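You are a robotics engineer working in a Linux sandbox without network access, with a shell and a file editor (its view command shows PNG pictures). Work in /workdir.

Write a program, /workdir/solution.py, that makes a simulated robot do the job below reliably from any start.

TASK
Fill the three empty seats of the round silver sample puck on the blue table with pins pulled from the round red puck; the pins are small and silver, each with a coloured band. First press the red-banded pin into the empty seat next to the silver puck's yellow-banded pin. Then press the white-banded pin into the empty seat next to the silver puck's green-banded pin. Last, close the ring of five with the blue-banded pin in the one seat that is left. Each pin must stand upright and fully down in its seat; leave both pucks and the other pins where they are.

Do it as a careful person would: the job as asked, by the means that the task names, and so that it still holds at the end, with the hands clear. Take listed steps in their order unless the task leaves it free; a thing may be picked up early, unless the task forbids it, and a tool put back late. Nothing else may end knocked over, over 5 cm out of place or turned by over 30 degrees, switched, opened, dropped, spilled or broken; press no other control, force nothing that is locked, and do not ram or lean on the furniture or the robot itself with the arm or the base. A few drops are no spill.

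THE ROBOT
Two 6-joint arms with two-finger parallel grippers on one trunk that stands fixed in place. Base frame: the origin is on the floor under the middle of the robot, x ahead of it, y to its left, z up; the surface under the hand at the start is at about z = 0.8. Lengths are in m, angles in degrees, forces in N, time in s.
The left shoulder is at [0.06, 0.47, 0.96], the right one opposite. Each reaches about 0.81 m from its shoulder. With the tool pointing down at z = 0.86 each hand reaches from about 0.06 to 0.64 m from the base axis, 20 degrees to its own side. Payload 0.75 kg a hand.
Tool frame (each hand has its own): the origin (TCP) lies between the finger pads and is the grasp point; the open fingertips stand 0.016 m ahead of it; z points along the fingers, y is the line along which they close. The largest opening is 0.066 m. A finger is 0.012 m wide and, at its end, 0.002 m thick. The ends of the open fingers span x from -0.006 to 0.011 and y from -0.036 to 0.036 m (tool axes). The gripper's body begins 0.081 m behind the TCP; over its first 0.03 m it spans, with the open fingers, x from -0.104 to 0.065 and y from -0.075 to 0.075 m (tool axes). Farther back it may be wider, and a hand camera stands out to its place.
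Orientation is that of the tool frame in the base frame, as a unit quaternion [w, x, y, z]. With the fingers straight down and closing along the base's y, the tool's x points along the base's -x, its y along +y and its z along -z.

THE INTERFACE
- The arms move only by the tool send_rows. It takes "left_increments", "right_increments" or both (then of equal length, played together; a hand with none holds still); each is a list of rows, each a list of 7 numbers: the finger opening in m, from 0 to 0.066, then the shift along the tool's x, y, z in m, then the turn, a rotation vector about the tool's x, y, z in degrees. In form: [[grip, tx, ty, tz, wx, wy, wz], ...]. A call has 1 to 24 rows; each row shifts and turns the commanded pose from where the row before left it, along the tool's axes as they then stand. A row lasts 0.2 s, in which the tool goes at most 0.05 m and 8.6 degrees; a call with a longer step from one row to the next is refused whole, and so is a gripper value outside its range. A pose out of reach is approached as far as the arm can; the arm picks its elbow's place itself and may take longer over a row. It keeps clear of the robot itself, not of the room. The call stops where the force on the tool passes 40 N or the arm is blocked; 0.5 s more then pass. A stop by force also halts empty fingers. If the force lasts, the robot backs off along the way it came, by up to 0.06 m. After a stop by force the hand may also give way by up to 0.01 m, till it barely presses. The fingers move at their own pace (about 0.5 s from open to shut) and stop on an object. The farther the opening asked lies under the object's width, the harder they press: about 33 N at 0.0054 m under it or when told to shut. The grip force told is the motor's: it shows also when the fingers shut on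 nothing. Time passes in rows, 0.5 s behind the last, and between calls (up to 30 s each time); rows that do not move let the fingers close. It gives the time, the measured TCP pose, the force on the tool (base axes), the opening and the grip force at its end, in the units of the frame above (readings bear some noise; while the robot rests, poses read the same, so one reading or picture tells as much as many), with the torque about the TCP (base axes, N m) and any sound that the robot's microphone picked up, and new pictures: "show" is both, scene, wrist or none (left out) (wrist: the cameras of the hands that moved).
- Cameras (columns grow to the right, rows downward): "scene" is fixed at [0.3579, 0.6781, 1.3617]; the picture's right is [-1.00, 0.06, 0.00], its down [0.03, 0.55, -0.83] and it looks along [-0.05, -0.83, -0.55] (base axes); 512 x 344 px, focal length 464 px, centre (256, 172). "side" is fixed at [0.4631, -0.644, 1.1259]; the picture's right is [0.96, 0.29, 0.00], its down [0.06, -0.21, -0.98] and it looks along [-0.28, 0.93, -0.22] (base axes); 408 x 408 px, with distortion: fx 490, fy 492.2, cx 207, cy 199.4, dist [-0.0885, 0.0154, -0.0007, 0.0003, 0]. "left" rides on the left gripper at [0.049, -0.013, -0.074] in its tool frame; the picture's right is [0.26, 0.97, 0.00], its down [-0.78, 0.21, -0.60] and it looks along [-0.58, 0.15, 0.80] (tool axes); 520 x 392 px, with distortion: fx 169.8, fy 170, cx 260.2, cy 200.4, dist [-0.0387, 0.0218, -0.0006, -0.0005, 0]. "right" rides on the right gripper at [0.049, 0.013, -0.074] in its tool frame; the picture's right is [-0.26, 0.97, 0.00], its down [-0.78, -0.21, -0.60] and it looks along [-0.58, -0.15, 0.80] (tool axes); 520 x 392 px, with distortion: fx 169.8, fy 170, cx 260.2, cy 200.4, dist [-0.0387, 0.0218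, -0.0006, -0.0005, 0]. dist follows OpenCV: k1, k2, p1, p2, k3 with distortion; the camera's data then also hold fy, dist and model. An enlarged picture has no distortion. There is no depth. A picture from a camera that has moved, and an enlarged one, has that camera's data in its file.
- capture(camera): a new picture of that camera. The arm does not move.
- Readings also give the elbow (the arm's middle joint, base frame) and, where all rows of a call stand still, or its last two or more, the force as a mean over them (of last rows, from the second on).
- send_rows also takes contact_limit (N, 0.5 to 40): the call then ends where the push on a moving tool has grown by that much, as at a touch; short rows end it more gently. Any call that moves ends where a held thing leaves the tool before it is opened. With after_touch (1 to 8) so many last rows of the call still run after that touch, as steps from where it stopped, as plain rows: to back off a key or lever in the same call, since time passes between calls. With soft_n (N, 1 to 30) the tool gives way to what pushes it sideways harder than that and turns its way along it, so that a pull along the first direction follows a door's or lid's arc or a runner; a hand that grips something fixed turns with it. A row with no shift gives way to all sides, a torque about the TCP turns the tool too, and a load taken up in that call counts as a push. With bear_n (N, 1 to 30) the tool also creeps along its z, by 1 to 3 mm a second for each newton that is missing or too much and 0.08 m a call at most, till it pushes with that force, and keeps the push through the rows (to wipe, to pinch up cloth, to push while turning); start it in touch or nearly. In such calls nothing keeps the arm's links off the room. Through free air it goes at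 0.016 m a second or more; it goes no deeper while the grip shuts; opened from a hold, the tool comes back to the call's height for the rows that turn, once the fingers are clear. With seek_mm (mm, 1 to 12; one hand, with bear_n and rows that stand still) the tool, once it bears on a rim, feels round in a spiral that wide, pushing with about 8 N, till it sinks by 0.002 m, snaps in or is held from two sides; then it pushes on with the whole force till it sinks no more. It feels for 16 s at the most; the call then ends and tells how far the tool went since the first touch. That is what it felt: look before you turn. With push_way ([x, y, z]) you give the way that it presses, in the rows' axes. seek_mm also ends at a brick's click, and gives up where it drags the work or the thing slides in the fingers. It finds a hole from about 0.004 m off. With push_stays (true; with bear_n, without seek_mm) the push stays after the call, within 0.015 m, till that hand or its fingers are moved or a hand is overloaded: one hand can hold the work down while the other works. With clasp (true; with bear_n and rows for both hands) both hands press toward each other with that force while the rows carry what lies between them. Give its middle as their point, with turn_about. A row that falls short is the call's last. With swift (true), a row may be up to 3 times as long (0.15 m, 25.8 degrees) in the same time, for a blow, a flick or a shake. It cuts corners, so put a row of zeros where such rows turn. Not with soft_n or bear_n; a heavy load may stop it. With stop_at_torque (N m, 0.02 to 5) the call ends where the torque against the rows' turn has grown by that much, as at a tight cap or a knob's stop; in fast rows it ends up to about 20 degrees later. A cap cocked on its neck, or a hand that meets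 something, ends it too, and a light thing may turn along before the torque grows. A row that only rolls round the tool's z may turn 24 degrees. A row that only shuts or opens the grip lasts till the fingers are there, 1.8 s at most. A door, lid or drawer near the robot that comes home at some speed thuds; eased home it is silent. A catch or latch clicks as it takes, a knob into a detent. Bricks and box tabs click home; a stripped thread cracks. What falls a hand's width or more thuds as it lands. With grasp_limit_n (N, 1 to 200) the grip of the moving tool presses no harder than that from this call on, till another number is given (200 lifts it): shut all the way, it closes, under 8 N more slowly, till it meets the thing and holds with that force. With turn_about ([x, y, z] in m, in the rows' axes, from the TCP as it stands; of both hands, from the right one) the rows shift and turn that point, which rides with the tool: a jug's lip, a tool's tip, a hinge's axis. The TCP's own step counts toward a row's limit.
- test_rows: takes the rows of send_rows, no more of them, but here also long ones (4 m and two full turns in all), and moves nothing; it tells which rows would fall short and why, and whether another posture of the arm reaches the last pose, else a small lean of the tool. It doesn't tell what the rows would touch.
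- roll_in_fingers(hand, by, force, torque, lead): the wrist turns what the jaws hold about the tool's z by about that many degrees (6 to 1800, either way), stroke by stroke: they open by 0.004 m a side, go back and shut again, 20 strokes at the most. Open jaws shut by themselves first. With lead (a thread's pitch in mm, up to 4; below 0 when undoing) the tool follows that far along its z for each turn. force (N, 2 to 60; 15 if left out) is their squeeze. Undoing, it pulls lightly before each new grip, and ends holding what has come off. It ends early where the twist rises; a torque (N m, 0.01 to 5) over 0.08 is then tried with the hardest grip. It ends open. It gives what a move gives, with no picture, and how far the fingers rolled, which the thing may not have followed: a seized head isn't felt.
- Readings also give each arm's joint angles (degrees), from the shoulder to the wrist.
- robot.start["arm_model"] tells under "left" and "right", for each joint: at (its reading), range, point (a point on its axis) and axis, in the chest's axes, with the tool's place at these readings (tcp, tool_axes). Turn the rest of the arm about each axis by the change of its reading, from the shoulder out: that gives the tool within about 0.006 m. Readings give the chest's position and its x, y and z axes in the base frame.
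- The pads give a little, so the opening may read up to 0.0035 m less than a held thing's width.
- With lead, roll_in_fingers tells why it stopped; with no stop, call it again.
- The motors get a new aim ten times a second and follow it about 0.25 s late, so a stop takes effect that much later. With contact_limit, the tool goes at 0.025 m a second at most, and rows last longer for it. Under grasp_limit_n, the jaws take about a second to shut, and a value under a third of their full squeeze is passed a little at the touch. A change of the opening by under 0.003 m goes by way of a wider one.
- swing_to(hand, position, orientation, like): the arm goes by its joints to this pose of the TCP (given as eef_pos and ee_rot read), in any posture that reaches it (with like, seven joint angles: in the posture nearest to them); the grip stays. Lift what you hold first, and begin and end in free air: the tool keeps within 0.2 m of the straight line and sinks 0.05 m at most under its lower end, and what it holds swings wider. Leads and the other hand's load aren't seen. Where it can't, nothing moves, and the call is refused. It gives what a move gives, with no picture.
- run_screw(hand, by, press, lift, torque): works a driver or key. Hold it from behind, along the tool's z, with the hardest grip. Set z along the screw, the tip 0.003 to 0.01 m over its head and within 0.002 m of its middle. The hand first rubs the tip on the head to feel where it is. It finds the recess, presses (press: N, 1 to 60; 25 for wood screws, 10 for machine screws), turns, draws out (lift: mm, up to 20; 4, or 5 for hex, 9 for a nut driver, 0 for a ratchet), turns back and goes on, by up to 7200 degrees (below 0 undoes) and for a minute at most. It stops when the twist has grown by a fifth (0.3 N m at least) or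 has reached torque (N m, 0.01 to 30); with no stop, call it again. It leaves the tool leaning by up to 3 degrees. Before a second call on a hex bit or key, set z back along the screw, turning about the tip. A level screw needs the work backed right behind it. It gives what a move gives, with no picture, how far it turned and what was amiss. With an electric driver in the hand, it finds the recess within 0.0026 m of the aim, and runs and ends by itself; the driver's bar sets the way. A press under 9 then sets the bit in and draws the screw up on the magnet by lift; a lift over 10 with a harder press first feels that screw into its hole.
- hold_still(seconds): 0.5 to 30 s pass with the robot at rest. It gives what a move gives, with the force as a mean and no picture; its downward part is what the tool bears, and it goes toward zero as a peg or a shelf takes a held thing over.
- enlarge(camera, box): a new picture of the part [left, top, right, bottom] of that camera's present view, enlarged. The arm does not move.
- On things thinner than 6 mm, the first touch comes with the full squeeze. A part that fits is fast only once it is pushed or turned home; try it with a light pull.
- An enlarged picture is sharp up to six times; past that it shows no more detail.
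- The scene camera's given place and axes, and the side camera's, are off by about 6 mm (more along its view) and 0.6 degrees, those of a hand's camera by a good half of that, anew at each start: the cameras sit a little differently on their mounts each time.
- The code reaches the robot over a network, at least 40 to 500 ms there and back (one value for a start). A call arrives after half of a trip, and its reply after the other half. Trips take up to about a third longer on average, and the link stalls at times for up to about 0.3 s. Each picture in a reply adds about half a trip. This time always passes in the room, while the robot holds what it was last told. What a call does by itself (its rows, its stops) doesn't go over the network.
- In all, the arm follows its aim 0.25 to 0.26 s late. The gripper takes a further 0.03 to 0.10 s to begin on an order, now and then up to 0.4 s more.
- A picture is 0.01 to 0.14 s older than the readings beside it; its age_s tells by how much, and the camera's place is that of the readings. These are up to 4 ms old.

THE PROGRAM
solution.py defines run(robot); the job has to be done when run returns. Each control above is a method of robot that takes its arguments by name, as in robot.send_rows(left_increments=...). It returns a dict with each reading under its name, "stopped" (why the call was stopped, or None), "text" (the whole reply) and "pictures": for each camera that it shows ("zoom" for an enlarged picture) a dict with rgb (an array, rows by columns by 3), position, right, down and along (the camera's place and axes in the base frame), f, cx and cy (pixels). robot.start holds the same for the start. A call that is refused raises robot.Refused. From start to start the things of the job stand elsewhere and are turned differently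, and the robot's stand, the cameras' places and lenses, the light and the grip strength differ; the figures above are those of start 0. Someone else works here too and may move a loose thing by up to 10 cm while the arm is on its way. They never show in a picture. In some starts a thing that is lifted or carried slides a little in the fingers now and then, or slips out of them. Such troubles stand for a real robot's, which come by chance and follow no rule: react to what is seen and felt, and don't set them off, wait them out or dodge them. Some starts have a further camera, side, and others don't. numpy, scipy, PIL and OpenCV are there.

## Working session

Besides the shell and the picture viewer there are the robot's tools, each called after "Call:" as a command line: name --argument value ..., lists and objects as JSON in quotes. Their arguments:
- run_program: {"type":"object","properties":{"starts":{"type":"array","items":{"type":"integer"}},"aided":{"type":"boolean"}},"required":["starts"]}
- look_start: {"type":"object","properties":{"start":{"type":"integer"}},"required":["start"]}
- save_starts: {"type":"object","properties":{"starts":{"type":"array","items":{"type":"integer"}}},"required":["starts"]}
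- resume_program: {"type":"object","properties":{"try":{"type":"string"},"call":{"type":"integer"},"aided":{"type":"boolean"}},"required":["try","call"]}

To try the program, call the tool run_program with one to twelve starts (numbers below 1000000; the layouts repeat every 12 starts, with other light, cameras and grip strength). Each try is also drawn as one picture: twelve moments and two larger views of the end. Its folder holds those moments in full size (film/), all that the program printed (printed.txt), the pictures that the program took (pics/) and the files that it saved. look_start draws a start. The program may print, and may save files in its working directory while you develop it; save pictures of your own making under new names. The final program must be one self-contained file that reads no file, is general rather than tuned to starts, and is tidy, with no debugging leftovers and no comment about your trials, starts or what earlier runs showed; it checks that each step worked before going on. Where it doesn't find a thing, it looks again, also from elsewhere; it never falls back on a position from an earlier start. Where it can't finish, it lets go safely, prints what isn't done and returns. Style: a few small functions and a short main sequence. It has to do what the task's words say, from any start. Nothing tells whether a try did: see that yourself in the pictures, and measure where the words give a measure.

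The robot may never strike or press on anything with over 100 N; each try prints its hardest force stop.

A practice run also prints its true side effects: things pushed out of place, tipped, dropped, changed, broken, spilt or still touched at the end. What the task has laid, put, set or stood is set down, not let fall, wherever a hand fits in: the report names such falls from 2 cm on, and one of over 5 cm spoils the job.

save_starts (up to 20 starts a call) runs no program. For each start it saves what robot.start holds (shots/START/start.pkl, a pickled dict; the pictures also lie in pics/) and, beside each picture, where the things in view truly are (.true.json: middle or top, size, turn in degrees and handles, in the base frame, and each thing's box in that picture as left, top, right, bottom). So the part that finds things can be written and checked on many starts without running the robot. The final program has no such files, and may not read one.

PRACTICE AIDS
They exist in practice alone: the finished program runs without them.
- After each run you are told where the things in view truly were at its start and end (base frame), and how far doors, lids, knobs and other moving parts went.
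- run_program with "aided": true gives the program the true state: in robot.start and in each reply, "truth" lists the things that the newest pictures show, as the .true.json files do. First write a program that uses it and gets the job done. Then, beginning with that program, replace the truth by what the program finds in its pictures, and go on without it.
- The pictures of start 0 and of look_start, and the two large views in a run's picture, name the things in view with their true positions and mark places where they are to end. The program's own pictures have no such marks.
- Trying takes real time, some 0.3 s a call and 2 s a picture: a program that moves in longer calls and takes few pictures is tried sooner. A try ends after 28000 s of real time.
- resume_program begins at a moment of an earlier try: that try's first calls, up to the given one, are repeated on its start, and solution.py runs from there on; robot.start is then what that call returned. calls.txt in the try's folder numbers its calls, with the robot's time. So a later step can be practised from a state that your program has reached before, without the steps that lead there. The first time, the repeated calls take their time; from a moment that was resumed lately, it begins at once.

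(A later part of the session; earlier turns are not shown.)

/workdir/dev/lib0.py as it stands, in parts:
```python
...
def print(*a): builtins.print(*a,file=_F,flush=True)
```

Call:
run_program --starts '[100,101,102,103,104,105,106,107,108,109,110,111]'

```text
start 100: the program ran to its end; ended at 223 s after 142 calls; force stops 0; side effects: none; picture: runs/038_start100/film.png
truly, at the start (base frame, m): red sample pin middle [0.435, 0.046, 0.831], turned -90.0 degrees; seat of the silver sample puck top [0.4, 0.173, 0.822], turned 26.0 degrees; white sample pin middle [0.415, 0.06, 0.831], turned -90.0 degrees; seat of the silver sample puck top [0.436, 0.154, 0.822], turned 26.0 degrees; blue sample pin middle [0.455, 0.06, 0.831], turned -90.0 degrees; seat of the silver sample puck top [0.411, 0.15, 0.822], turned 26.0 degrees; yellow sample pin middle [0.418, 0.19, 0.831], turned 26.0 degrees; yellow sample pin middle [0.423, 0.084, 0.831], turned -90.0 degrees; red sample puck middle [0.435, 0.067, 0.812], turned -90.0 degrees; green sample pin middle [0.44, 0.178, 0.831], turned 26.0 degrees; green sample pin middle [0.447, 0.084, 0.831], turned -90.0 degrees; silver sample puck middle [0.421, 0.169, 0.812], turned 26.0 degrees
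truly, at the end (base frame, m): red sample pin middle [0.395, 0.172, 0.831], turned -49.0 degrees; seat of the silver sample puck top [0.395, 0.172, 0.822], turned 34.0 degrees; white sample pin middle [0.433, 0.157, 0.831], turned -73.0 degrees; seat of the silver sample puck top [0.432, 0.158, 0.822], turned 34.0 degrees; blue sample pin middle [0.408, 0.151, 0.831], turned -75.0 degrees; seat of the silver sample puck top [0.408, 0.151, 0.822], turned 34.0 degrees; yellow sample pin middle [0.41, 0.191, 0.831], turned 34.0 degrees; green sample pin middle [0.433, 0.183, 0.831], turned 34.0 degrees; silver sample puck middle [0.416, 0.171, 0.812], turned 34.0 degrees; x-ray lamp middle [0.613, -0.55, 0.885], turned -90.0 degrees; left shutter lamp middle [0.652, -0.473, 0.885], turned -90.0 degrees; right shutter lamp middle [0.599, -0.626, 0.885], turned -90.0 degrees; yellow sample pin middle [0.422, 0.082, 0.831], turned -85.0 degrees
truly, parts that move: table top drawer slides from 0 (shut) to 340 (open) mm: 0 at the start, 0 to 0 on the way, 0 at the end; x-ray start button slides from 0 (shut) to 3 (open) mm: -0 at the start, -0 to -0 on the way, -0 at the end; x-ray off button slides from 0 (shut) to 3 (open) mm: -0 at the start, -0 to -0 on the way, -0 at the end; left shutter button slides from 0 (shut) to 3 (open) mm: -0 at the start, -0 to -0 on the way, -0 at the end; right shutter button slides from 0 (shut) to 3 (open) mm: -0 at the start, -0 to -0 on the way, -0 at the end

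start 101: the program ran to its end; ended at 246 s after 142 calls; force stops 0; side effects: none; picture: runs/038_start101/film.png
truly, at the start (base frame, m): red sample pin middle [0.485, 0.033, 0.831], turned -90.0 degrees; seat of the silver sample puck top [0.483, 0.245, 0.822], turned 100.0 degrees; white sample pin middle [0.465, 0.047, 0.831], turned -90.0 degrees; seat of the silver sample puck top [0.511, 0.274, 0.822], turned 100.0 degrees; blue sample pin middle [0.505, 0.047, 0.831], turned -90.0 degrees; seat of the silver sample puck top [0.507, 0.249, 0.822], turned 100.0 degrees; yellow sample pin middle [0.471, 0.267, 0.831], turned 100.0 degrees; green sample pin middle [0.489, 0.285, 0.831], turned 100.0 degrees; cream cable tag middle [0.468, -0.804, 0.834], turned to -0.0 degrees (shut -70.0, open 70.0); silver sample puck middle [0.492, 0.264, 0.812], turned 100.0 degrees; right shutter lamp middle [0.649, -0.626, 0.885], turned -90.0 degrees; x-ray lamp middle [0.663, -0.55, 0.885], turned -90.0 degrees; spot lamp lead middle [0.649, -0.741, 0.883]; round disc middle [0.479, -0.968, 1.023], turned -90.0 degrees; ring lid middle [0.479, -0.968, 1.005], turned -90.0 degrees; small spot lamp middle [0.698, -0.766, 0.943], turned -90.0 degrees
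truly, at the end (base frame, m): red sample pin middle [0.481, 0.244, 0.831], turned -79.0 degrees; seat of the silver sample puck top [0.48, 0.245, 0.822], turned 94.0 degrees; white sample pin middle [0.511, 0.271, 0.831], turned -56.0 degrees; seat of the silver sample puck top [0.511, 0.271, 0.822], turned 94.0 degrees; blue sample pin middle [0.505, 0.247, 0.831], turned -80.0 degrees; seat of the silver sample puck top [0.505, 0.247, 0.822], turned 94.0 degrees; yellow sample pin middle [0.471, 0.268, 0.831], turned 94.0 degrees; green sample pin middle [0.49, 0.284, 0.831], turned 94.0 degrees; silver sample puck middle [0.492, 0.263, 0.812], turned 94.0 degrees; x-ray lamp middle [0.663, -0.55, 0.885], turned -90.0 degrees
truly, parts that move: cream cable tag turns from -70 (shut) to 70 (open) degrees: -0 at the start, -0 to -0 on the way, -0 at the end; table top drawer slides from 0 (shut) to 340 (open) mm: 0 at the start, 0 to 0 on the way, 0 at the end; x-ray start button slides from 0 (shut) to 3 (open) mm: -0 at the start, -0 to -0 on the way, -0 at the end; x-ray off button slides from 0 (shut) to 3 (open) mm: -0 at the start, -0 to -0 on the way, -0 at the end; left shutter button slides from 0 (shut) to 3 (open) mm: -0 at the start, -0 to -0 on the way, -0 at the end; right shutter button slides from 0 (shut) to 3 (open) mm: -0 at the start, -0 to -0 on the way, -0 at the end

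start 102: the program ran to its end; ended at 278 s after 146 calls; force stops 0; side effects: none; picture: runs/038_start102/film.png
truly, at the start (base frame, m): red sample pin middle [0.385, -0.207, 0.831], turned -90.0 degrees; seat of the silver sample puck top [0.415, -0.028, 0.822], turned 81.0 degrees; white sample pin middle [0.365, -0.193, 0.831], turned -90.0 degrees; seat of the silver sample puck top [0.451, -0.01, 0.822], turned 81.0 degrees; blue sample pin middle [0.405, -0.193, 0.831], turned -90.0 degrees; seat of the silver sample puck top [0.44, -0.032, 0.822], turned 81.0 degrees; yellow sample pin middle [0.411, -0.004, 0.831], turned 81.0 degrees; green sample pin middle [0.433, 0.008, 0.831], turned 81.0 degrees; silver sample puck middle [0.43, -0.013, 0.812], turned 81.0 degrees; yellow sample pin middle [0.373, -0.169, 0.831], turned -90.0 degrees; green sample pin middle [0.397, -0.169, 0.831], turned -90.0 degrees; red sample puck middle [0.385, -0.186, 0.812], turned -90.0 degrees; tool head middle [0.605, -0.304, 0.825], turned 147.0 degrees; x-ray off button middle [0.738, 0.07, 0.863], slid to -0.0 (shut 0.0, open 0.003); x-ray start button middle [0.738, 0.16, 0.863], slid to -0.0 (shut 0.0, open 0.003); left shutter button middle [0.738, -0.02, 0.863], slid to -0.0 (shut 0.0, open 0.003)
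truly, at the end (base frame, m): red sample pin middle [0.416, -0.03, 0.831], turned -75.0 degrees; seat of the silver sample puck top [0.416, -0.03, 0.822], turned 81.0 degrees; white sample pin middle [0.451, -0.012, 0.831], turned -81.0 degrees; seat of the silver sample puck top [0.451, -0.012, 0.822], turned 81.0 degrees; blue sample pin middle [0.44, -0.033, 0.831], turned -77.0 degrees; seat of the silver sample puck top [0.44, -0.034, 0.822], turned 81.0 degrees; yellow sample pin middle [0.371, -0.17, 0.831], turned -88.0 degrees; red sample puck middle [0.384, -0.187, 0.812], turned -88.0 degrees; green sample pin middle [0.396, -0.17, 0.831], turned -88.0 degrees; left shutter lamp middle [0.602, -0.523, 0.885], turned -90.0 degrees; right shutter lamp middle [0.548, -0.676, 0.885], turned -90.0 degrees; left mirror knob middle [0.69, -0.538, 1.039], turned to 0.0 degrees (shut -150.0, open 150.0)
truly, parts that move: x-ray off button slides from 0 (shut) to 3 (open) mm: -0 at the start, -0 to -0 on the way, -0 at the end; x-ray start button slides from 0 (shut) to 3 (open) mm: -0 at the start, -0 to -0 on the way, -0 at the end; left shutter button slides from 0 (shut) to 3 (open) mm: -0 at the start, -0 to -0 on the way, -0 at the end; scan button slides from 0 (shut) to 3 (open) mm: -0 at the start, -0 to -0 on the way, -0 at the end; right shutter button slides from 0 (shut) to 3 (open) mm: -0 at the start, -0 to -0 on the way, -0 at the end; left mirror knob turns from -150 (shut) to 150 (open) degrees: 0 at the start, 0 to 0 on the way, 0 at the end

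start 103: the program ran to its end; ended at 271 s after 145 calls; force stops 0; side effects: none; picture: runs/038_start103/film.png
truly, at the start (base frame, m): red sample pin middle [0.613, -0.171, 0.831], turned -90.0 degrees; seat of the silver sample puck top [0.519, 0.098, 0.822], turned -10.0 degrees; white sample pin middle [0.593, -0.156, 0.831], turned -90.0 degrees; seat of the silver sample puck top [0.537, 0.062, 0.822], turned -10.0 degrees; blue sample pin middle [0.633, -0.156, 0.831], turned -90.0 degrees; seat of the silver sample puck top [0.515, 0.074, 0.822], turned -10.0 degrees; yellow sample pin middle [0.601, -0.133, 0.831], turned -90.0 degrees; red sample puck middle [0.613, -0.15, 0.812], turned -90.0 degrees; green sample pin middle [0.625, -0.133, 0.831], turned -90.0 degrees; yellow sample pin middle [0.544, 0.101, 0.831], turned -10.0 degrees; silver sample puck middle [0.534, 0.083, 0.812], turned -10.0 degrees; green sample pin middle [0.555, 0.079, 0.831], turned -10.0 degrees; tool head middle [0.705, -0.304, 0.825], turned 147.0 degrees; left shutter lamp middle [0.702, -0.523, 0.885], turned -90.0 degrees
truly, at the end (base frame, m): red sample pin middle [0.519, 0.095, 0.831], turned -96.0 degrees; seat of the silver sample puck top [0.519, 0.096, 0.822], turned -10.0 degrees; white sample pin middle [0.536, 0.06, 0.831], turned -51.0 degrees; seat of the silver sample puck top [0.537, 0.06, 0.822], turned -10.0 degrees; blue sample pin middle [0.515, 0.071, 0.831], turned -49.0 degrees; seat of the silver sample puck top [0.515, 0.072, 0.822], turned -10.0 degrees
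truly, parts that move: left shutter button slides from 0 (shut) to 3 (open) mm: -0 at the start, -0 to -0 on the way, -0 at the end; x-ray off button slides from 0 (shut) to 3 (open) mm: -0 at the start, -0 to -0 on the way, -0 at the end; right shutter button slides from 0 (shut) to 3 (open) mm: -0 at the start, -0 to -0 on the way, -0 at the end; x-ray start button slides from 0 (shut) to 3 (open) mm: -0 at the start, -0 to -0 on the way, -0 at the end; scan button slides from 0 (shut) to 3 (open) mm: -0 at the start, -0 to -0 on the way, -0 at the end; voltage dial turns from 0 (shut) to 270 (open) degrees: 270 at the start, 270 to 270 on the way, 270 at the end

start 104: the program ran to its end; ended at 231 s after 138 calls; force stops 0; side effects: none; picture: runs/038_start104/film.png
truly, at the start (base frame, m): red sample pin middle [0.485, -0.165, 0.831], turned -90.0 degrees; seat of the silver sample puck top [0.5, 0.045, 0.822], turned 66.0 degrees; white sample pin middle [0.465, -0.151, 0.831], turned -90.0 degrees; seat of the silver sample puck top [0.539, 0.054, 0.822], turned 66.0 degrees; blue sample pin middle [0.505, -0.151, 0.831], turned -90.0 degrees; seat of the silver sample puck top [0.523, 0.035, 0.822], turned 66.0 degrees; yellow sample pin middle [0.502, 0.07, 0.831], turned 66.0 degrees; green sample pin middle [0.526, 0.075, 0.831], turned 66.0 degrees; silver sample puck middle [0.518, 0.056, 0.812], turned 66.0 degrees; yellow sample pin middle [0.473, -0.127, 0.831], turned -90.0 degrees; green sample pin middle [0.497, -0.127, 0.831], turned -90.0 degrees; red sample puck middle [0.485, -0.144, 0.812], turned -90.0 degrees; left shutter lamp middle [0.702, -0.423, 0.885], turned -90.0 degrees; tool head middle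 [0.705, -0.204, 0.825], turned 147.0 degrees; x-ray lamp middle [0.663, -0.5, 0.885], turned -90.0 degrees
truly, at the end (base frame, m): red sample pin middle [0.495, 0.039, 0.831], turned -104.0 degrees; seat of the silver sample puck top [0.495, 0.039, 0.822], turned 65.0 degrees; white sample pin middle [0.534, 0.047, 0.831], turned -57.0 degrees; seat of the silver sample puck top [0.534, 0.047, 0.822], turned 65.0 degrees; blue sample pin middle [0.516, 0.028, 0.831], turned -60.0 degrees; seat of the silver sample puck top [0.517, 0.029, 0.822], turned 65.0 degrees; yellow sample pin middle [0.475, -0.129, 0.831], turned -93.0 degrees; x-ray lamp middle [0.663, -0.5, 0.885], turned -90.0 degrees; red sample puck middle [0.487, -0.146, 0.812], turned -93.0 degrees; right shutter lamp middle [0.649, -0.576, 0.885], turned -90.0 degrees; green sample pin middle [0.5, -0.13, 0.831], turned -93.0 degrees
truly, parts that move: right shutter button slides from 0 (shut) to 3 (open) mm: -0 at the start, -0 to -0 on the way, -0 at the end; scan button slides from 0 (shut) to 3 (open) mm: -0 at the start, -0 to -0 on the way, -0 at the end; left shutter button slides from 0 (shut) to 3 (open) mm: -0 at the start, -0 to -0 on the way, -0 at the end; x-ray off button slides from 0 (shut) to 3 (open) mm: -0 at the start, -0 to -0 on the way, -0 at the end

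start 105: the program ran to its end; ended at 233 s after 142 calls; force stops 0; side effects: none; picture: runs/038_start105/film.png
truly, at the start (base frame, m): red sample pin middle [0.385, -0.301, 0.831], turned -90.0 degrees; seat of the silver sample puck top [0.451, -0.194, 0.822], turned -174.0 degrees; white sample pin middle [0.365, -0.287, 0.831], turned -90.0 degrees; seat of the silver sample puck top [0.424, -0.164, 0.822], turned -174.0 degrees; blue sample pin middle [0.405, -0.287, 0.831], turned -90.0 degrees; seat of the silver sample puck top [0.449, -0.169, 0.822], turned -174.0 degrees; green sample pin middle [0.412, -0.185, 0.831], turned -174.0 degrees; silver sample puck middle [0.433, -0.183, 0.812], turned -174.0 degrees; yellow sample pin middle [0.429, -0.204, 0.831], turned -174.0 degrees; yellow sample pin middle [0.373, -0.263, 0.831], turned -90.0 degrees; green sample pin middle [0.397, -0.263, 0.831], turned -90.0 degrees; x-ray lamp middle [0.563, -0.55, 0.885], turned -90.0 degrees; left shutter lamp middle [0.602, -0.473, 0.885], turned -90.0 degrees; red sample puck middle [0.385, -0.28, 0.812], turned -90.0 degrees; left mirror knob middle [0.69, -0.488, 1.039], turned to 0.0 degrees (shut -150.0, open 150.0); right shutter lamp middle [0.549, -0.626, 0.885], turned -90.0 degrees
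truly, at the end (base frame, m): red sample pin middle [0.45, -0.195, 0.831], turned -83.0 degrees; seat of the silver sample puck top [0.45, -0.195, 0.822], turned -173.0 degrees; white sample pin middle [0.422, -0.166, 0.831], turned -77.0 degrees; seat of the silver sample puck top [0.422, -0.166, 0.822], turned -173.0 degrees; blue sample pin middle [0.447, -0.171, 0.831], turned -82.0 degrees; seat of the silver sample puck top [0.447, -0.17, 0.822], turned -173.0 degrees; yellow sample pin middle [0.376, -0.263, 0.831], turned -93.0 degrees; red sample puck middle [0.388, -0.281, 0.812], turned -93.0 degrees; green sample pin middle [0.401, -0.265, 0.831], turned -93.0 degrees; yellow sample pin middle [0.427, -0.205, 0.831], turned -173.0 degrees; x-ray lamp middle [0.563, -0.55, 0.885], turned -90.0 degrees; green sample pin middle [0.411, -0.187, 0.831], turned -173.0 degrees; left shutter lamp middle [0.602, -0.473, 0.885], turned -90.0 degrees; silver sample puck middle [0.431, -0.185, 0.812], turned -173.0 degrees; right shutter lamp middle [0.549, -0.626, 0.885], turned -90.0 degrees; left mirror knob middle [0.69, -0.488, 1.039], turned to 0.0 degrees (shut -150.0, open 150.0)
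truly, parts that move: left mirror knob turns from -150 (shut) to 150 (open) degrees: 0 at the start, 0 to 0 on the way, 0 at the end; scan button slides from 0 (shut) to 3 (open) mm: -0 at the start, -0 to -0 on the way, -0 at the end; right shutter button slides from 0 (shut) to 3 (open) mm: -0 at the start, -0 to -0 on the way, -0 at the end

start 106: the program ran to its end; ended at 277 s after 175 calls; force stops 0; side effects: none; picture: runs/038_start106/film.png
truly, at the start (base frame, m): red sample pin middle [0.457, -0.121, 0.831], turned -90.0 degrees; seat of the silver sample puck top [0.397, 0.057, 0.822], turned 126.0 degrees; white sample pin middle [0.437, -0.107, 0.831], turned -90.0 degrees; seat of the silver sample puck top [0.409, 0.095, 0.822], turned 126.0 degrees; blue sample pin middle [0.477, -0.107, 0.831], turned -90.0 degrees; seat of the silver sample puck top [0.417, 0.071, 0.822], turned 126.0 degrees; green sample pin middle [0.385, 0.095, 0.831], turned 126.0 degrees; yellow sample pin middle [0.377, 0.071, 0.831], turned 126.0 degrees; silver sample puck middle [0.397, 0.078, 0.812], turned 126.0 degrees; yellow sample pin middle [0.445, -0.083, 0.831], turned -90.0 degrees; green sample pin middle [0.469, -0.083, 0.831], turned -90.0 degrees; red sample puck middle [0.457, -0.1, 0.812], turned -90.0 degrees; tool head middle [0.605, -0.254, 0.825], turned 147.0 degrees; x-ray off button middle [0.738, 0.12, 0.863], slid to -0.0 (shut 0.0, open 0.003); x-ray start button middle [0.738, 0.21, 0.863], slid to -0.0 (shut 0.0, open 0.003); left shutter button middle [0.738, 0.03, 0.863], slid to -0.0 (shut 0.0, open 0.003)
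truly, at the end (base frame, m): red sample pin middle [0.397, 0.056, 0.831], turned -72.0 degrees; seat of the silver sample puck top [0.397, 0.055, 0.822], turned 125.0 degrees; white sample pin middle [0.409, 0.093, 0.831], turned -50.0 degrees; seat of the silver sample puck top [0.41, 0.093, 0.822], turned 125.0 degrees; blue sample pin middle [0.417, 0.07, 0.831], turned -68.0 degrees; seat of the silver sample puck top [0.417, 0.069, 0.822], turned 125.0 degrees; x-ray lamp middle [0.563, -0.55, 0.885], turned -90.0 degrees; left shutter lamp middle [0.602, -0.473, 0.885], turned -90.0 degrees; left mirror knob middle [0.69, -0.488, 1.039], turned to 0.0 degrees (shut -150.0, open 150.0); green sample pin middle [0.385, 0.093, 0.831], turned 125.0 degrees; yellow sample pin middle [0.377, 0.07, 0.831], turned 125.0 degrees
truly, parts that move: x-ray off button slides from 0 (shut) to 3 (open) mm: -0 at the start, -0 to -0 on the way, -0 at the end; x-ray start button slides from 0 (shut) to 3 (open) mm: -0 at the start, -0 to -0 on the way, -0 at the end; left shutter button slides from 0 (shut) to 3 (open) mm: -0 at the start, -0 to -0 on the way, -0 at the end; right shutter button slides from 0 (shut) to 3 (open) mm: -0 at the start, -0 to -0 on the way, -0 at the end; scan button slides from 0 (shut) to 3 (open) mm: -0 at the start, -0 to -0 on the way, -0 at the end; left mirror knob turns from -150 (shut) to 150 (open) degrees: 0 at the start, 0 to 0 on the way, 0 at the end
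Looking again: the pin is not in the fingers.

start 107: the program ran to its end; ended at 256 s after 154 calls; force stops 0; side effects: none; picture: runs/038_start107/film.png
truly, at the start (base frame, m): red sample pin middle [0.435, -0.001, 0.831], turned -90.0 degrees; seat of the silver sample puck top [0.443, 0.224, 0.822], turned 22.0 degrees; white sample pin middle [0.415, 0.014, 0.831], turned -90.0 degrees; seat of the silver sample puck top [0.477, 0.203, 0.822], turned 22.0 degrees; blue sample pin middle [0.455, 0.014, 0.831], turned -90.0 degrees; seat of the silver sample puck top [0.452, 0.201, 0.822], turned 22.0 degrees; yellow sample pin middle [0.423, 0.037, 0.831], turned -90.0 degrees; green sample pin middle [0.447, 0.037, 0.831], turned -90.0 degrees; red sample puck middle [0.435, 0.02, 0.812], turned -90.0 degrees; yellow sample pin middle [0.461, 0.24, 0.831], turned 22.0 degrees; green sample pin middle [0.482, 0.227, 0.831], turned 22.0 degrees; silver sample puck middle [0.463, 0.219, 0.812], turned 22.0 degrees; tool head middle [0.655, -0.204, 0.825], turned 147.0 degrees
truly, at the end (base frame, m): red sample pin middle [0.443, 0.225, 0.831], turned -66.0 degrees; seat of the silver sample puck top [0.442, 0.225, 0.822], turned 21.0 degrees; white sample pin middle [0.476, 0.202, 0.831], turned -66.0 degrees; seat of the silver sample puck top [0.476, 0.203, 0.822], turned 21.0 degrees; blue sample pin middle [0.451, 0.202, 0.831], turned -69.0 degrees; seat of the silver sample puck top [0.451, 0.202, 0.822], turned 21.0 degrees; yellow sample pin middle [0.461, 0.24, 0.831], turned 21.0 degrees; green sample pin middle [0.482, 0.227, 0.831], turned 21.0 degrees; silver sample puck middle [0.463, 0.219, 0.812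], turned 21.0 degrees; x-ray lamp middle [0.614, -0.5, 0.885], turned -90.0 degrees; right shutter lamp middle [0.599, -0.576, 0.885], turned -90.0 degrees; left shutter lamp middle [0.652, -0.423, 0.885], turned -90.0 degrees; cream cable tag middle [0.418, -0.754, 0.834], turned to -0.0 degrees (shut -70.0, open 70.0); yellow cable tag middle [0.431, -0.748, 0.825], turned to 0.0 degrees (shut -70.0, open 70.0)
truly, parts that move: yellow cable tag turns from -70 (shut) to 70 (open) degrees: 0 at the start, 0 to 0 on the way, 0 at the end; x-ray start button slides from 0 (shut) to 3 (open) mm: -0 at the start, -0 to -0 on the way, -0 at the end; table top drawer slides from 0 (shut) to 340 (open) mm: 0 at the start, 0 to 0 on the way, 0 at the end; x-ray off button slides from 0 (shut) to 3 (open) mm: -0 at the start, -0 to -0 on the way, -0 at the end; left shutter button slides from 0 (shut) to 3 (open) mm: -0 at the start, -0 to -0 on the way, -0 at the end; right shutter button slides from 0 (shut) to 3 (open) mm: -0 at the start, -0 to -0 on the way, -0 at the end; scan button slides from 0 (shut) to 3 (open) mm: -0 at the start, -0 to -0 on the way, -0 at the end; cream cable tag turns from -70 (shut) to 70 (open) degrees: -0 at the start, -0 to -0 on the way, -0 at the end

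start 108: the program ran to its end; ended at 263 s after 166 calls; force stops 0; side effects: none; picture: runs/038_start108/film.png
truly, at the start (base frame, m): red sample pin middle [0.37, -0.071, 0.831], turned -90.0 degrees; seat of the silver sample puck top [0.456, 0.213, 0.822], turned -90.0 degrees; white sample pin middle [0.35, -0.056, 0.831], turned -90.0 degrees; seat of the silver sample puck top [0.424, 0.19, 0.822], turned -90.0 degrees; blue sample pin middle [0.39, -0.056, 0.831], turned -90.0 degrees; seat of the silver sample puck top [0.432, 0.213, 0.822], turned -90.0 degrees; yellow sample pin middle [0.358, -0.033, 0.831], turned -90.0 degrees; green sample pin middle [0.382, -0.033, 0.831], turned -90.0 degrees; red sample puck middle [0.37, -0.05, 0.812], turned -90.0 degrees; green sample pin middle [0.444, 0.175, 0.831], turned -90.0 degrees; yellow sample pin middle [0.464, 0.19, 0.831], turned -90.0 degrees; silver sample puck middle [0.444, 0.196, 0.812], turned -90.0 degrees; tool head middle [0.655, -0.204, 0.825], turned 147.0 degrees
truly, at the end (base frame, m): red sample pin middle [0.454, 0.214, 0.831], turned -62.0 degrees; seat of the silver sample puck top [0.453, 0.215, 0.822], turned -90.0 degrees; white sample pin middle [0.421, 0.191, 0.831], turned -68.0 degrees; seat of the silver sample puck top [0.421, 0.191, 0.822], turned -90.0 degrees; blue sample pin middle [0.429, 0.214, 0.831], turned -66.0 degrees; seat of the silver sample puck top [0.428, 0.215, 0.822], turned -90.0 degrees; silver sample puck middle [0.441, 0.198, 0.812], turned -90.0 degrees; green sample pin middle [0.44, 0.177, 0.831], turned -90.0 degrees; yellow sample pin middle [0.46, 0.191, 0.831], turned -90.0 degrees; x-ray lamp middle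 [0.614, -0.5, 0.885], turned -90.0 degrees; right shutter lamp middle [0.599, -0.576, 0.885], turned -90.0 degrees; left shutter lamp middle [0.652, -0.423, 0.885], turned -90.0 degrees
truly, parts that move: x-ray start button slides from 0 (shut) to 3 (open) mm: -0 at the start, -0 to -0 on the way, -0 at the end; table top drawer slides from 0 (shut) to 340 (open) mm: 0 at the start, 0 to 0 on the way, 0 at the end; x-ray off button slides from 0 (shut) to 3 (open) mm: -0 at the start, -0 to -0 on the way, -0 at the end; left shutter button slides from 0 (shut) to 3 (open) mm: -0 at the start, -0 to -0 on the way, -0 at the end; right shutter button slides from 0 (shut) to 3 (open) mm: -0 at the start, -0 to -0 on the way, -0 at the end; scan button slides from 0 (shut) to 3 (open) mm: -0 at the start, -0 to -0 on the way, -0 at the end

start 109: the program ran to its end; ended at 279 s after 158 calls; force stops 0; side effects: none; picture: runs/038_start109/film.png
truly, at the start (base frame, m): red sample pin middle [0.485, -0.082, 0.831], turned -90.0 degrees; seat of the silver sample puck top [0.559, 0.055, 0.822], turned -23.0 degrees; white sample pin middle [0.465, -0.068, 0.831], turned -90.0 degrees; seat of the silver sample puck top [0.568, 0.016, 0.822], turned -23.0 degrees; blue sample pin middle [0.505, -0.068, 0.831], turned -90.0 degrees; seat of the silver sample puck top [0.55, 0.032, 0.822], turned -23.0 degrees; yellow sample pin middle [0.473, -0.044, 0.831], turned -90.0 degrees; red sample puck middle [0.485, -0.061, 0.812], turned -90.0 degrees; green sample pin middle [0.497, -0.044, 0.831], turned -90.0 degrees; yellow sample pin middle [0.584, 0.053, 0.831], turned -23.0 degrees; silver sample puck middle [0.57, 0.037, 0.812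], turned -23.0 degrees; green sample pin middle [0.589, 0.029, 0.831], turned -23.0 degrees; tool head middle [0.705, -0.254, 0.825], turned 147.0 degrees; x-ray lamp middle [0.663, -0.55, 0.885], turned -90.0 degrees
truly, at the end (base frame, m): red sample pin middle [0.557, 0.054, 0.831], turned -120.0 degrees; seat of the silver sample puck top [0.557, 0.055, 0.822], turned -22.0 degrees; white sample pin middle [0.567, 0.016, 0.831], turned -96.0 degrees; seat of the silver sample puck top [0.566, 0.016, 0.822], turned -22.0 degrees; blue sample pin middle [0.547, 0.031, 0.831], turned -41.0 degrees; seat of the silver sample puck top [0.547, 0.032, 0.822], turned -22.0 degrees; x-ray lamp middle [0.663, -0.55, 0.885], turned -90.0 degrees
truly, parts that move: x-ray off button slides from 0 (shut) to 3 (open) mm: -0 at the start, -0 to -0 on the way, -0 at the end; left shutter button slides from 0 (shut) to 3 (open) mm: -0 at the start, -0 to -0 on the way, -0 at the end; x-ray start button slides from 0 (shut) to 3 (open) mm: -0 at the start, -0 to -0 on the way, -0 at the end; right shutter button slides from 0 (shut) to 3 (open) mm: -0 at the start, -0 to -0 on the way, -0 at the end; scan button slides from 0 (shut) to 3 (open) mm: -0 at the start, -0 to -0 on the way, -0 at the end

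start 110: the program ran to its end; ended at 284 s after 152 calls; force stops 0; side effects: none; picture: runs/038_start110/film.png
truly, at the start (base frame, m): red sample pin middle [0.385, -0.163, 0.831], turned -90.0 degrees; seat of the silver sample puck top [0.401, 0.146, 0.822], turned -127.0 degrees; white sample pin middle [0.365, -0.148, 0.831], turned -90.0 degrees; seat of the silver sample puck top [0.361, 0.147, 0.822], turned -127.0 degrees; blue sample pin middle [0.405, -0.148, 0.831], turned -90.0 degrees; seat of the silver sample puck top [0.381, 0.161, 0.822], turned -127.0 degrees; yellow sample pin middle [0.393, 0.123, 0.831], turned -127.0 degrees; green sample pin middle [0.368, 0.123, 0.831], turned -127.0 degrees; silver sample puck middle [0.381, 0.14, 0.812], turned -127.0 degrees; yellow sample pin middle [0.373, -0.125, 0.831], turned -90.0 degrees; green sample pin middle [0.397, -0.125, 0.831], turned -90.0 degrees; red sample puck middle [0.385, -0.142, 0.812], turned -90.0 degrees; tool head middle [0.605, -0.254, 0.825], turned 147.0 degrees; x-ray start button middle [0.738, 0.21, 0.863], slid to -0.0 (shut 0.0, open 0.003); x-ray off button middle [0.738, 0.12, 0.863], slid to -0.0 (shut 0.0, open 0.003); left shutter button middle [0.738, 0.03, 0.863], slid to -0.0 (shut 0.0, open 0.003)
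truly, at the end (base frame, m): red sample pin middle [0.401, 0.145, 0.831], turned -91.0 degrees; seat of the silver sample puck top [0.402, 0.145, 0.822], turned -126.0 degrees; white sample pin middle [0.362, 0.146, 0.831], turned -123.0 degrees; seat of the silver sample puck top [0.362, 0.146, 0.822], turned -126.0 degrees; blue sample pin middle [0.382, 0.159, 0.831], turned -124.0 degrees; seat of the silver sample puck top [0.382, 0.16, 0.822], turned -126.0 degrees; left shutter lamp middle [0.602, -0.473, 0.885], turned -90.0 degrees; right shutter lamp middle [0.549, -0.626, 0.885], turned -90.0 degrees; red sample puck middle [0.385, -0.142, 0.812], turned -92.0 degrees; yellow sample pin middle [0.374, -0.124, 0.831], turned -92.0 degrees; silver sample puck middle [0.382, 0.139, 0.812], turned -126.0 degrees; green sample pin middle [0.37, 0.122, 0.831], turned -127.0 degrees; green sample pin middle [0.398, -0.125, 0.831], turned -92.0 degrees; yellow sample pin middle [0.394, 0.122, 0.831], turned -126.0 degrees; left mirror knob middle [0.69, -0.487, 1.039], turned to 0.0 degrees (shut -150.0, open 150.0)
truly, parts that move: x-ray start button slides from 0 (shut) to 3 (open) mm: -0 at the start, -0 to -0 on the way, -0 at the end; x-ray off button slides from 0 (shut) to 3 (open) mm: -0 at the start, -0 to -0 on the way, -0 at the end; left shutter button slides from 0 (shut) to 3 (open) mm: -0 at the start, -0 to -0 on the way, -0 at the end; right shutter button slides from 0 (shut) to 3 (open) mm: -0 at the start, -0 to -0 on the way, -0 at the end; scan button slides from 0 (shut) to 3 (open) mm: -0 at the start, -0 to -0 on the way, -0 at the end; left mirror knob turns from -150 (shut) to 150 (open) degrees: 0 at the start, 0 to 0 on the way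, 0 at the end

start 111: the program ran to its end; ended at 236 s after 144 calls; force stops 0; side effects: none; picture: runs/038_start111/film.png
truly, at the start (base frame, m): red sample pin middle [0.385, -0.32, 0.831], turned -90.0 degrees; seat of the silver sample puck top [0.532, -0.059, 0.822], turned -94.0 degrees; white sample pin middle [0.365, -0.306, 0.831], turned -90.0 degrees; seat of the silver sample puck top [0.498, -0.08, 0.822], turned -94.0 degrees; blue sample pin middle [0.405, -0.306, 0.831], turned -90.0 degrees; seat of the silver sample puck top [0.507, -0.057, 0.822], turned -94.0 degrees; yellow sample pin middle [0.373, -0.282, 0.831], turned -90.0 degrees; green sample pin middle [0.397, -0.282, 0.831], turned -90.0 degrees; red sample puck middle [0.385, -0.299, 0.812], turned -90.0 degrees; green sample pin middle [0.516, -0.096, 0.831], turned -94.0 degrees; silver sample puck middle [0.518, -0.075, 0.812], turned -94.0 degrees; yellow sample pin middle [0.537, -0.083, 0.831], turned -94.0 degrees; tool head middle [0.605, -0.304, 0.825], turned 147.0 degrees; left shutter lamp middle [0.602, -0.523, 0.885], turned -90.0 degrees; x-ray lamp middle [0.563, -0.6, 0.885], turned -90.0 degrees; left mirror knob middle [0.69, -0.538, 1.039], turned to 0.0 degrees (shut -150.0, open 150.0)
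truly, at the end (base frame, m): red sample pin middle [0.531, -0.058, 0.831], turned -82.0 degrees; seat of the silver sample puck top [0.531, -0.059, 0.822], turned -93.0 degrees; white sample pin middle [0.497, -0.081, 0.831], turned -77.0 degrees; seat of the silver sample puck top [0.498, -0.08, 0.822], turned -93.0 degrees; blue sample pin middle [0.507, -0.058, 0.831], turned -70.0 degrees; seat of the silver sample puck top [0.507, -0.057, 0.822], turned -93.0 degrees; yellow sample pin middle [0.371, -0.282, 0.831], turned -88.0 degrees; green sample pin middle [0.395, -0.281, 0.831], turned -88.0 degrees; red sample puck middle [0.384, -0.298, 0.812], turned -88.0 degrees; x-ray lamp middle [0.563, -0.6, 0.885], turned -90.0 degrees; left shutter lamp middle [0.602, -0.523, 0.885], turned -90.0 degrees; right shutter lamp middle [0.548, -0.676, 0.885], turned -90.0 degrees; left mirror knob middle [0.69, -0.538, 1.039], turned to 0.0 degrees (shut -150.0, open 150.0); tool head middle [0.605, -0.304, 0.825], turned 147.0 degrees
truly, parts that move: left mirror knob turns from -150 (shut) to 150 (open) degrees: 0 at the start, 0 to 0 on the way, 0 at the end; right shutter button slides from 0 (shut) to 3 (open) mm: -0 at the start, -0 to -0 on the way, -0 at the end; left shutter button slides from 0 (shut) to 3 (open) mm: -0 at the start, -0 to -0 on the way, -0 at the end; scan button slides from 0 (shut) to 3 (open) mm: -0 at the start, -0 to -0 on the way, -0 at the end; x-ray off button slides from 0 (shut) to 3 (open) mm: -0 at the start, -0 to -0 on the way, -0 at the end; cold stream switch turns from 0 (shut) to 90 (open) degrees: 90 at the start, 90 to 90 on the way, 90 at the end
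```

```bash
cd /workdir; ls runs/038_start106; cat runs/038_start1*/printed.txt; ls runs/038_start106/pics | head -5; grep -n -i "stop\|thud\|left the" runs/038_start1*/calls.txt | head; head -5 runs/038_start106/calls.txt | cut -c1-200; python3 - <<'E'
import glob,cv2,numpy as np
ims=[]
for s in range(100,112):
    f=sorted(p for p in glob.glob(f'/workdir/runs/038_start{s}/pics/*zoom*') if not p.endswith('json'))[-1]
    im=cv2.resize(cv2.imread(f),(440,332)); cv2.putText(im,str(s),(6,26),0,0.9,(0,255,255),2); ims.append(im)
cv2.imwrite('/tmp/ends.png',np.vstack([np.hstack(ims[k:k+4]) for k in (0,4,8)]))
E
```

```text
calls.txt
film
film.png
pics
printed.txt
solution.py
Looking again: the pin is not in the fingers.
000_left.json
000_left.png
000_right.json
000_right.png
000_scene.json
1 0.1 s capture
2 0.6 s capture
3 4.4 s send_rows
4 9.1 s send_rows
5 11.9 s send_rows
```

View /tmp/ends.png

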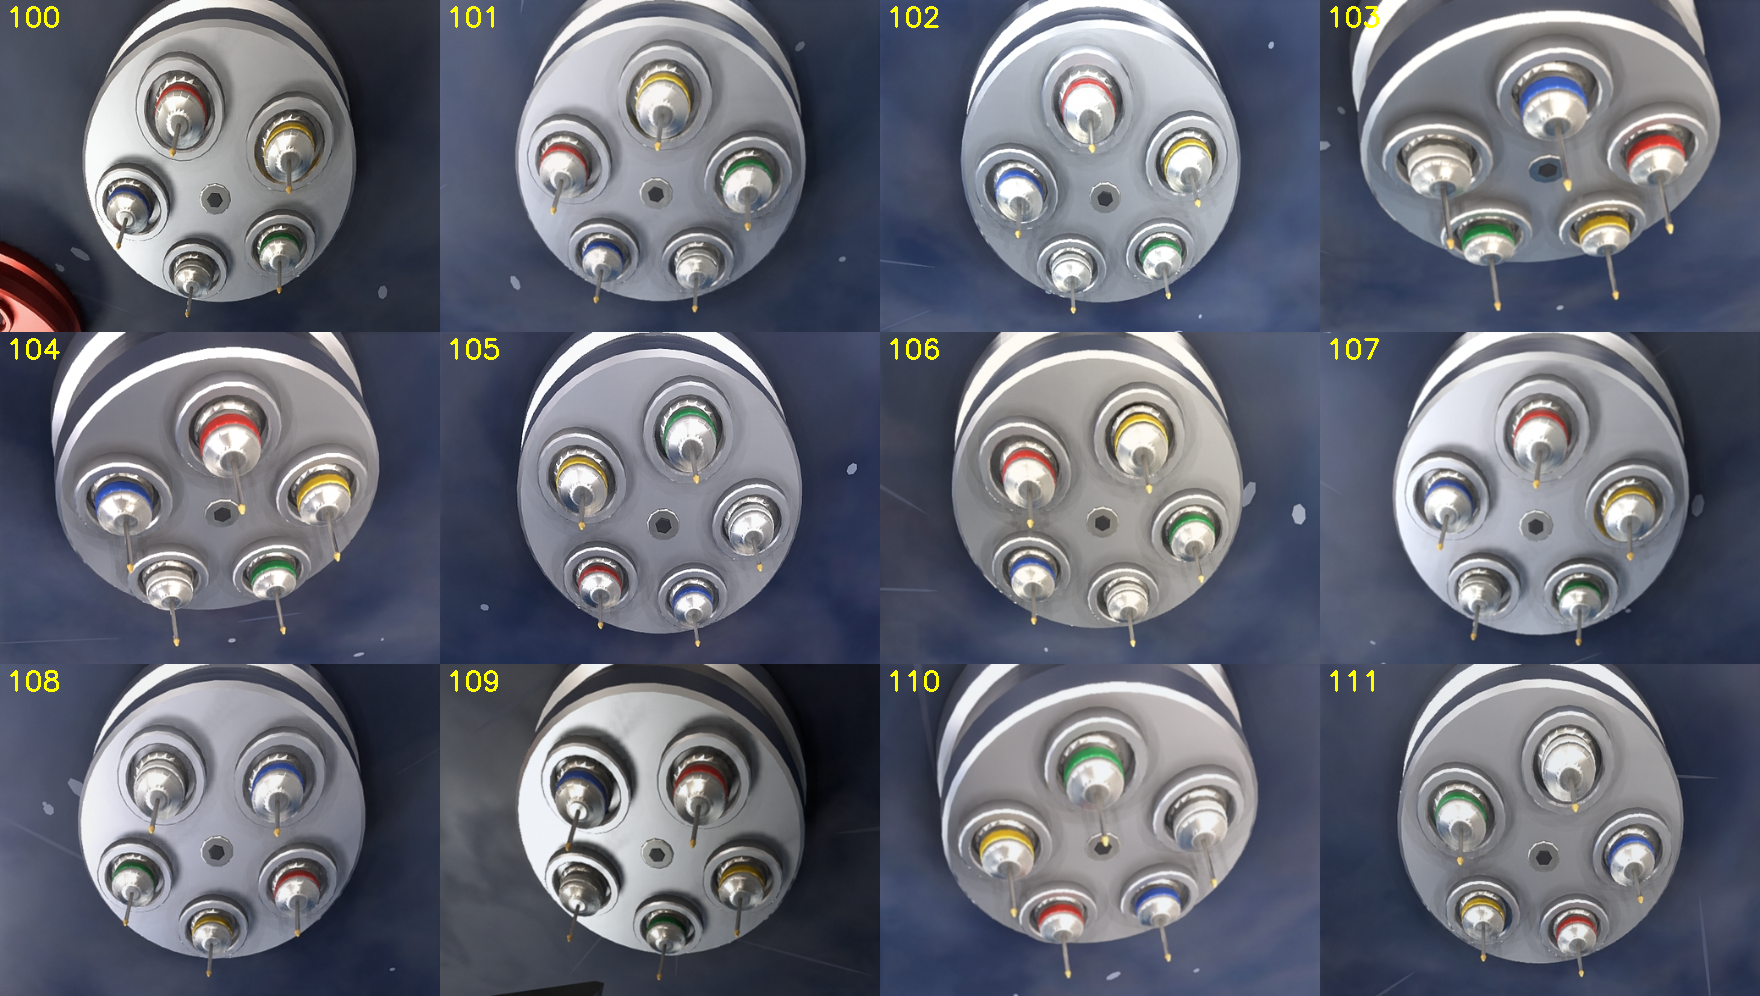

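View /workdir/runs/038_start106/film.png

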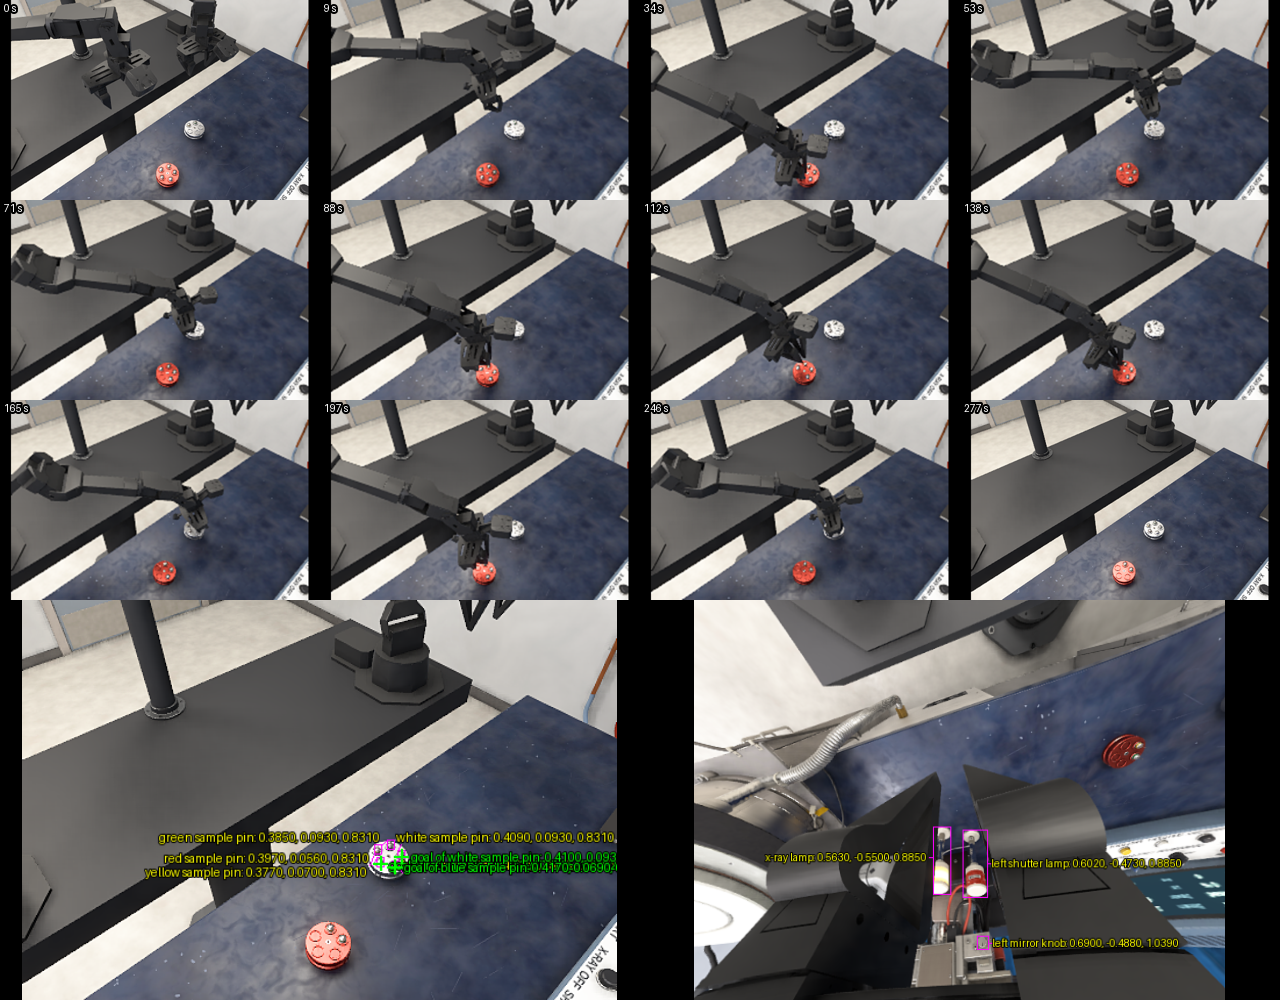

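```bash
cd /workdir && sed -n 60,95p runs/038_start106/calls.txt | tr '\n' ';'; python3 - <<'E'
import glob,cv2,numpy as np,os
fs=sorted(p for p in glob.glob('/workdir/runs/038_start106/pics/*zoom*') if not p.endswith('json'))
print([os.path.basename(f)[:3] for f in fs])
ims=[]
for f in fs[28:48]:
    im=cv2.resize(cv2.imread(f),(360,272)); cv2.putText(im,os.path.basename(f)[:3],(6,26),0,0.9,(0,255,255),2); ims.append(im)
cv2.imwrite('/tmp/m.png',np.vstack([np.hstack(ims[k:k+5]) for k in range(0,20,5)]))
E
cmp solution.py runs/038_start106/solution.py && echo same
```

```text
60 99.4 s send_rows;61 99.4 s enlarge;62 101.6 s send_rows;63 101.6 s enlarge;64 103.9 s send_rows;65 103.9 s enlarge;66 105.3 s send_rows;67 107.5 s send_rows;68 112.1 s send_rows;69 116.1 s send_rows;70 116.2 s enlarge;71 117.5 s enlarge;72 123.0 s send_rows;73 123.1 s enlarge;74 124.4 s enlarge;75 128.6 s send_rows;76 128.6 s enlarge;77 131.0 s send_rows;78 131.1 s enlarge;79 133.9 s send_rows;80 133.9 s enlarge;81 135.9 s send_rows;82 135.9 s enlarge;83 138.1 s send_rows;84 138.1 s enlarge;85 139.9 s send_rows;86 139.9 s enlarge;87 143.4 s send_rows;88 143.4 s enlarge;89 146.9 s send_rows;90 150.8 s send_rows;91 150.9 s enlarge;92 152.1 s enlarge;93 152.2 s enlarge;94 156.3 s send_rows;95 156.3 s enlarge;['008', '011', '012', '015', '016', '019', '021', '024', '026', '028', '031', '033', '037', '038', '040', '042', '043', '046', '047', '049', '052', '054', '057', '063', '064', '068', '069', '072', '074', '077', '079', '081', '088', '089', '092', '093', '095', '098', '100', '102', '105', '107', '109', '113', '114', '115', '118', '119', '121', '122', '124', '127', '129', '131', '133', '136', '138', '144', '145', '147', '148', '151', '153', '155', '158', '160', '162', '164', '168', '169', '170', '172',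 '173', '176', '177', '179', '181', '183', '185', '187', '190', '192', '194', '196', '198', '204', '205']
same
```

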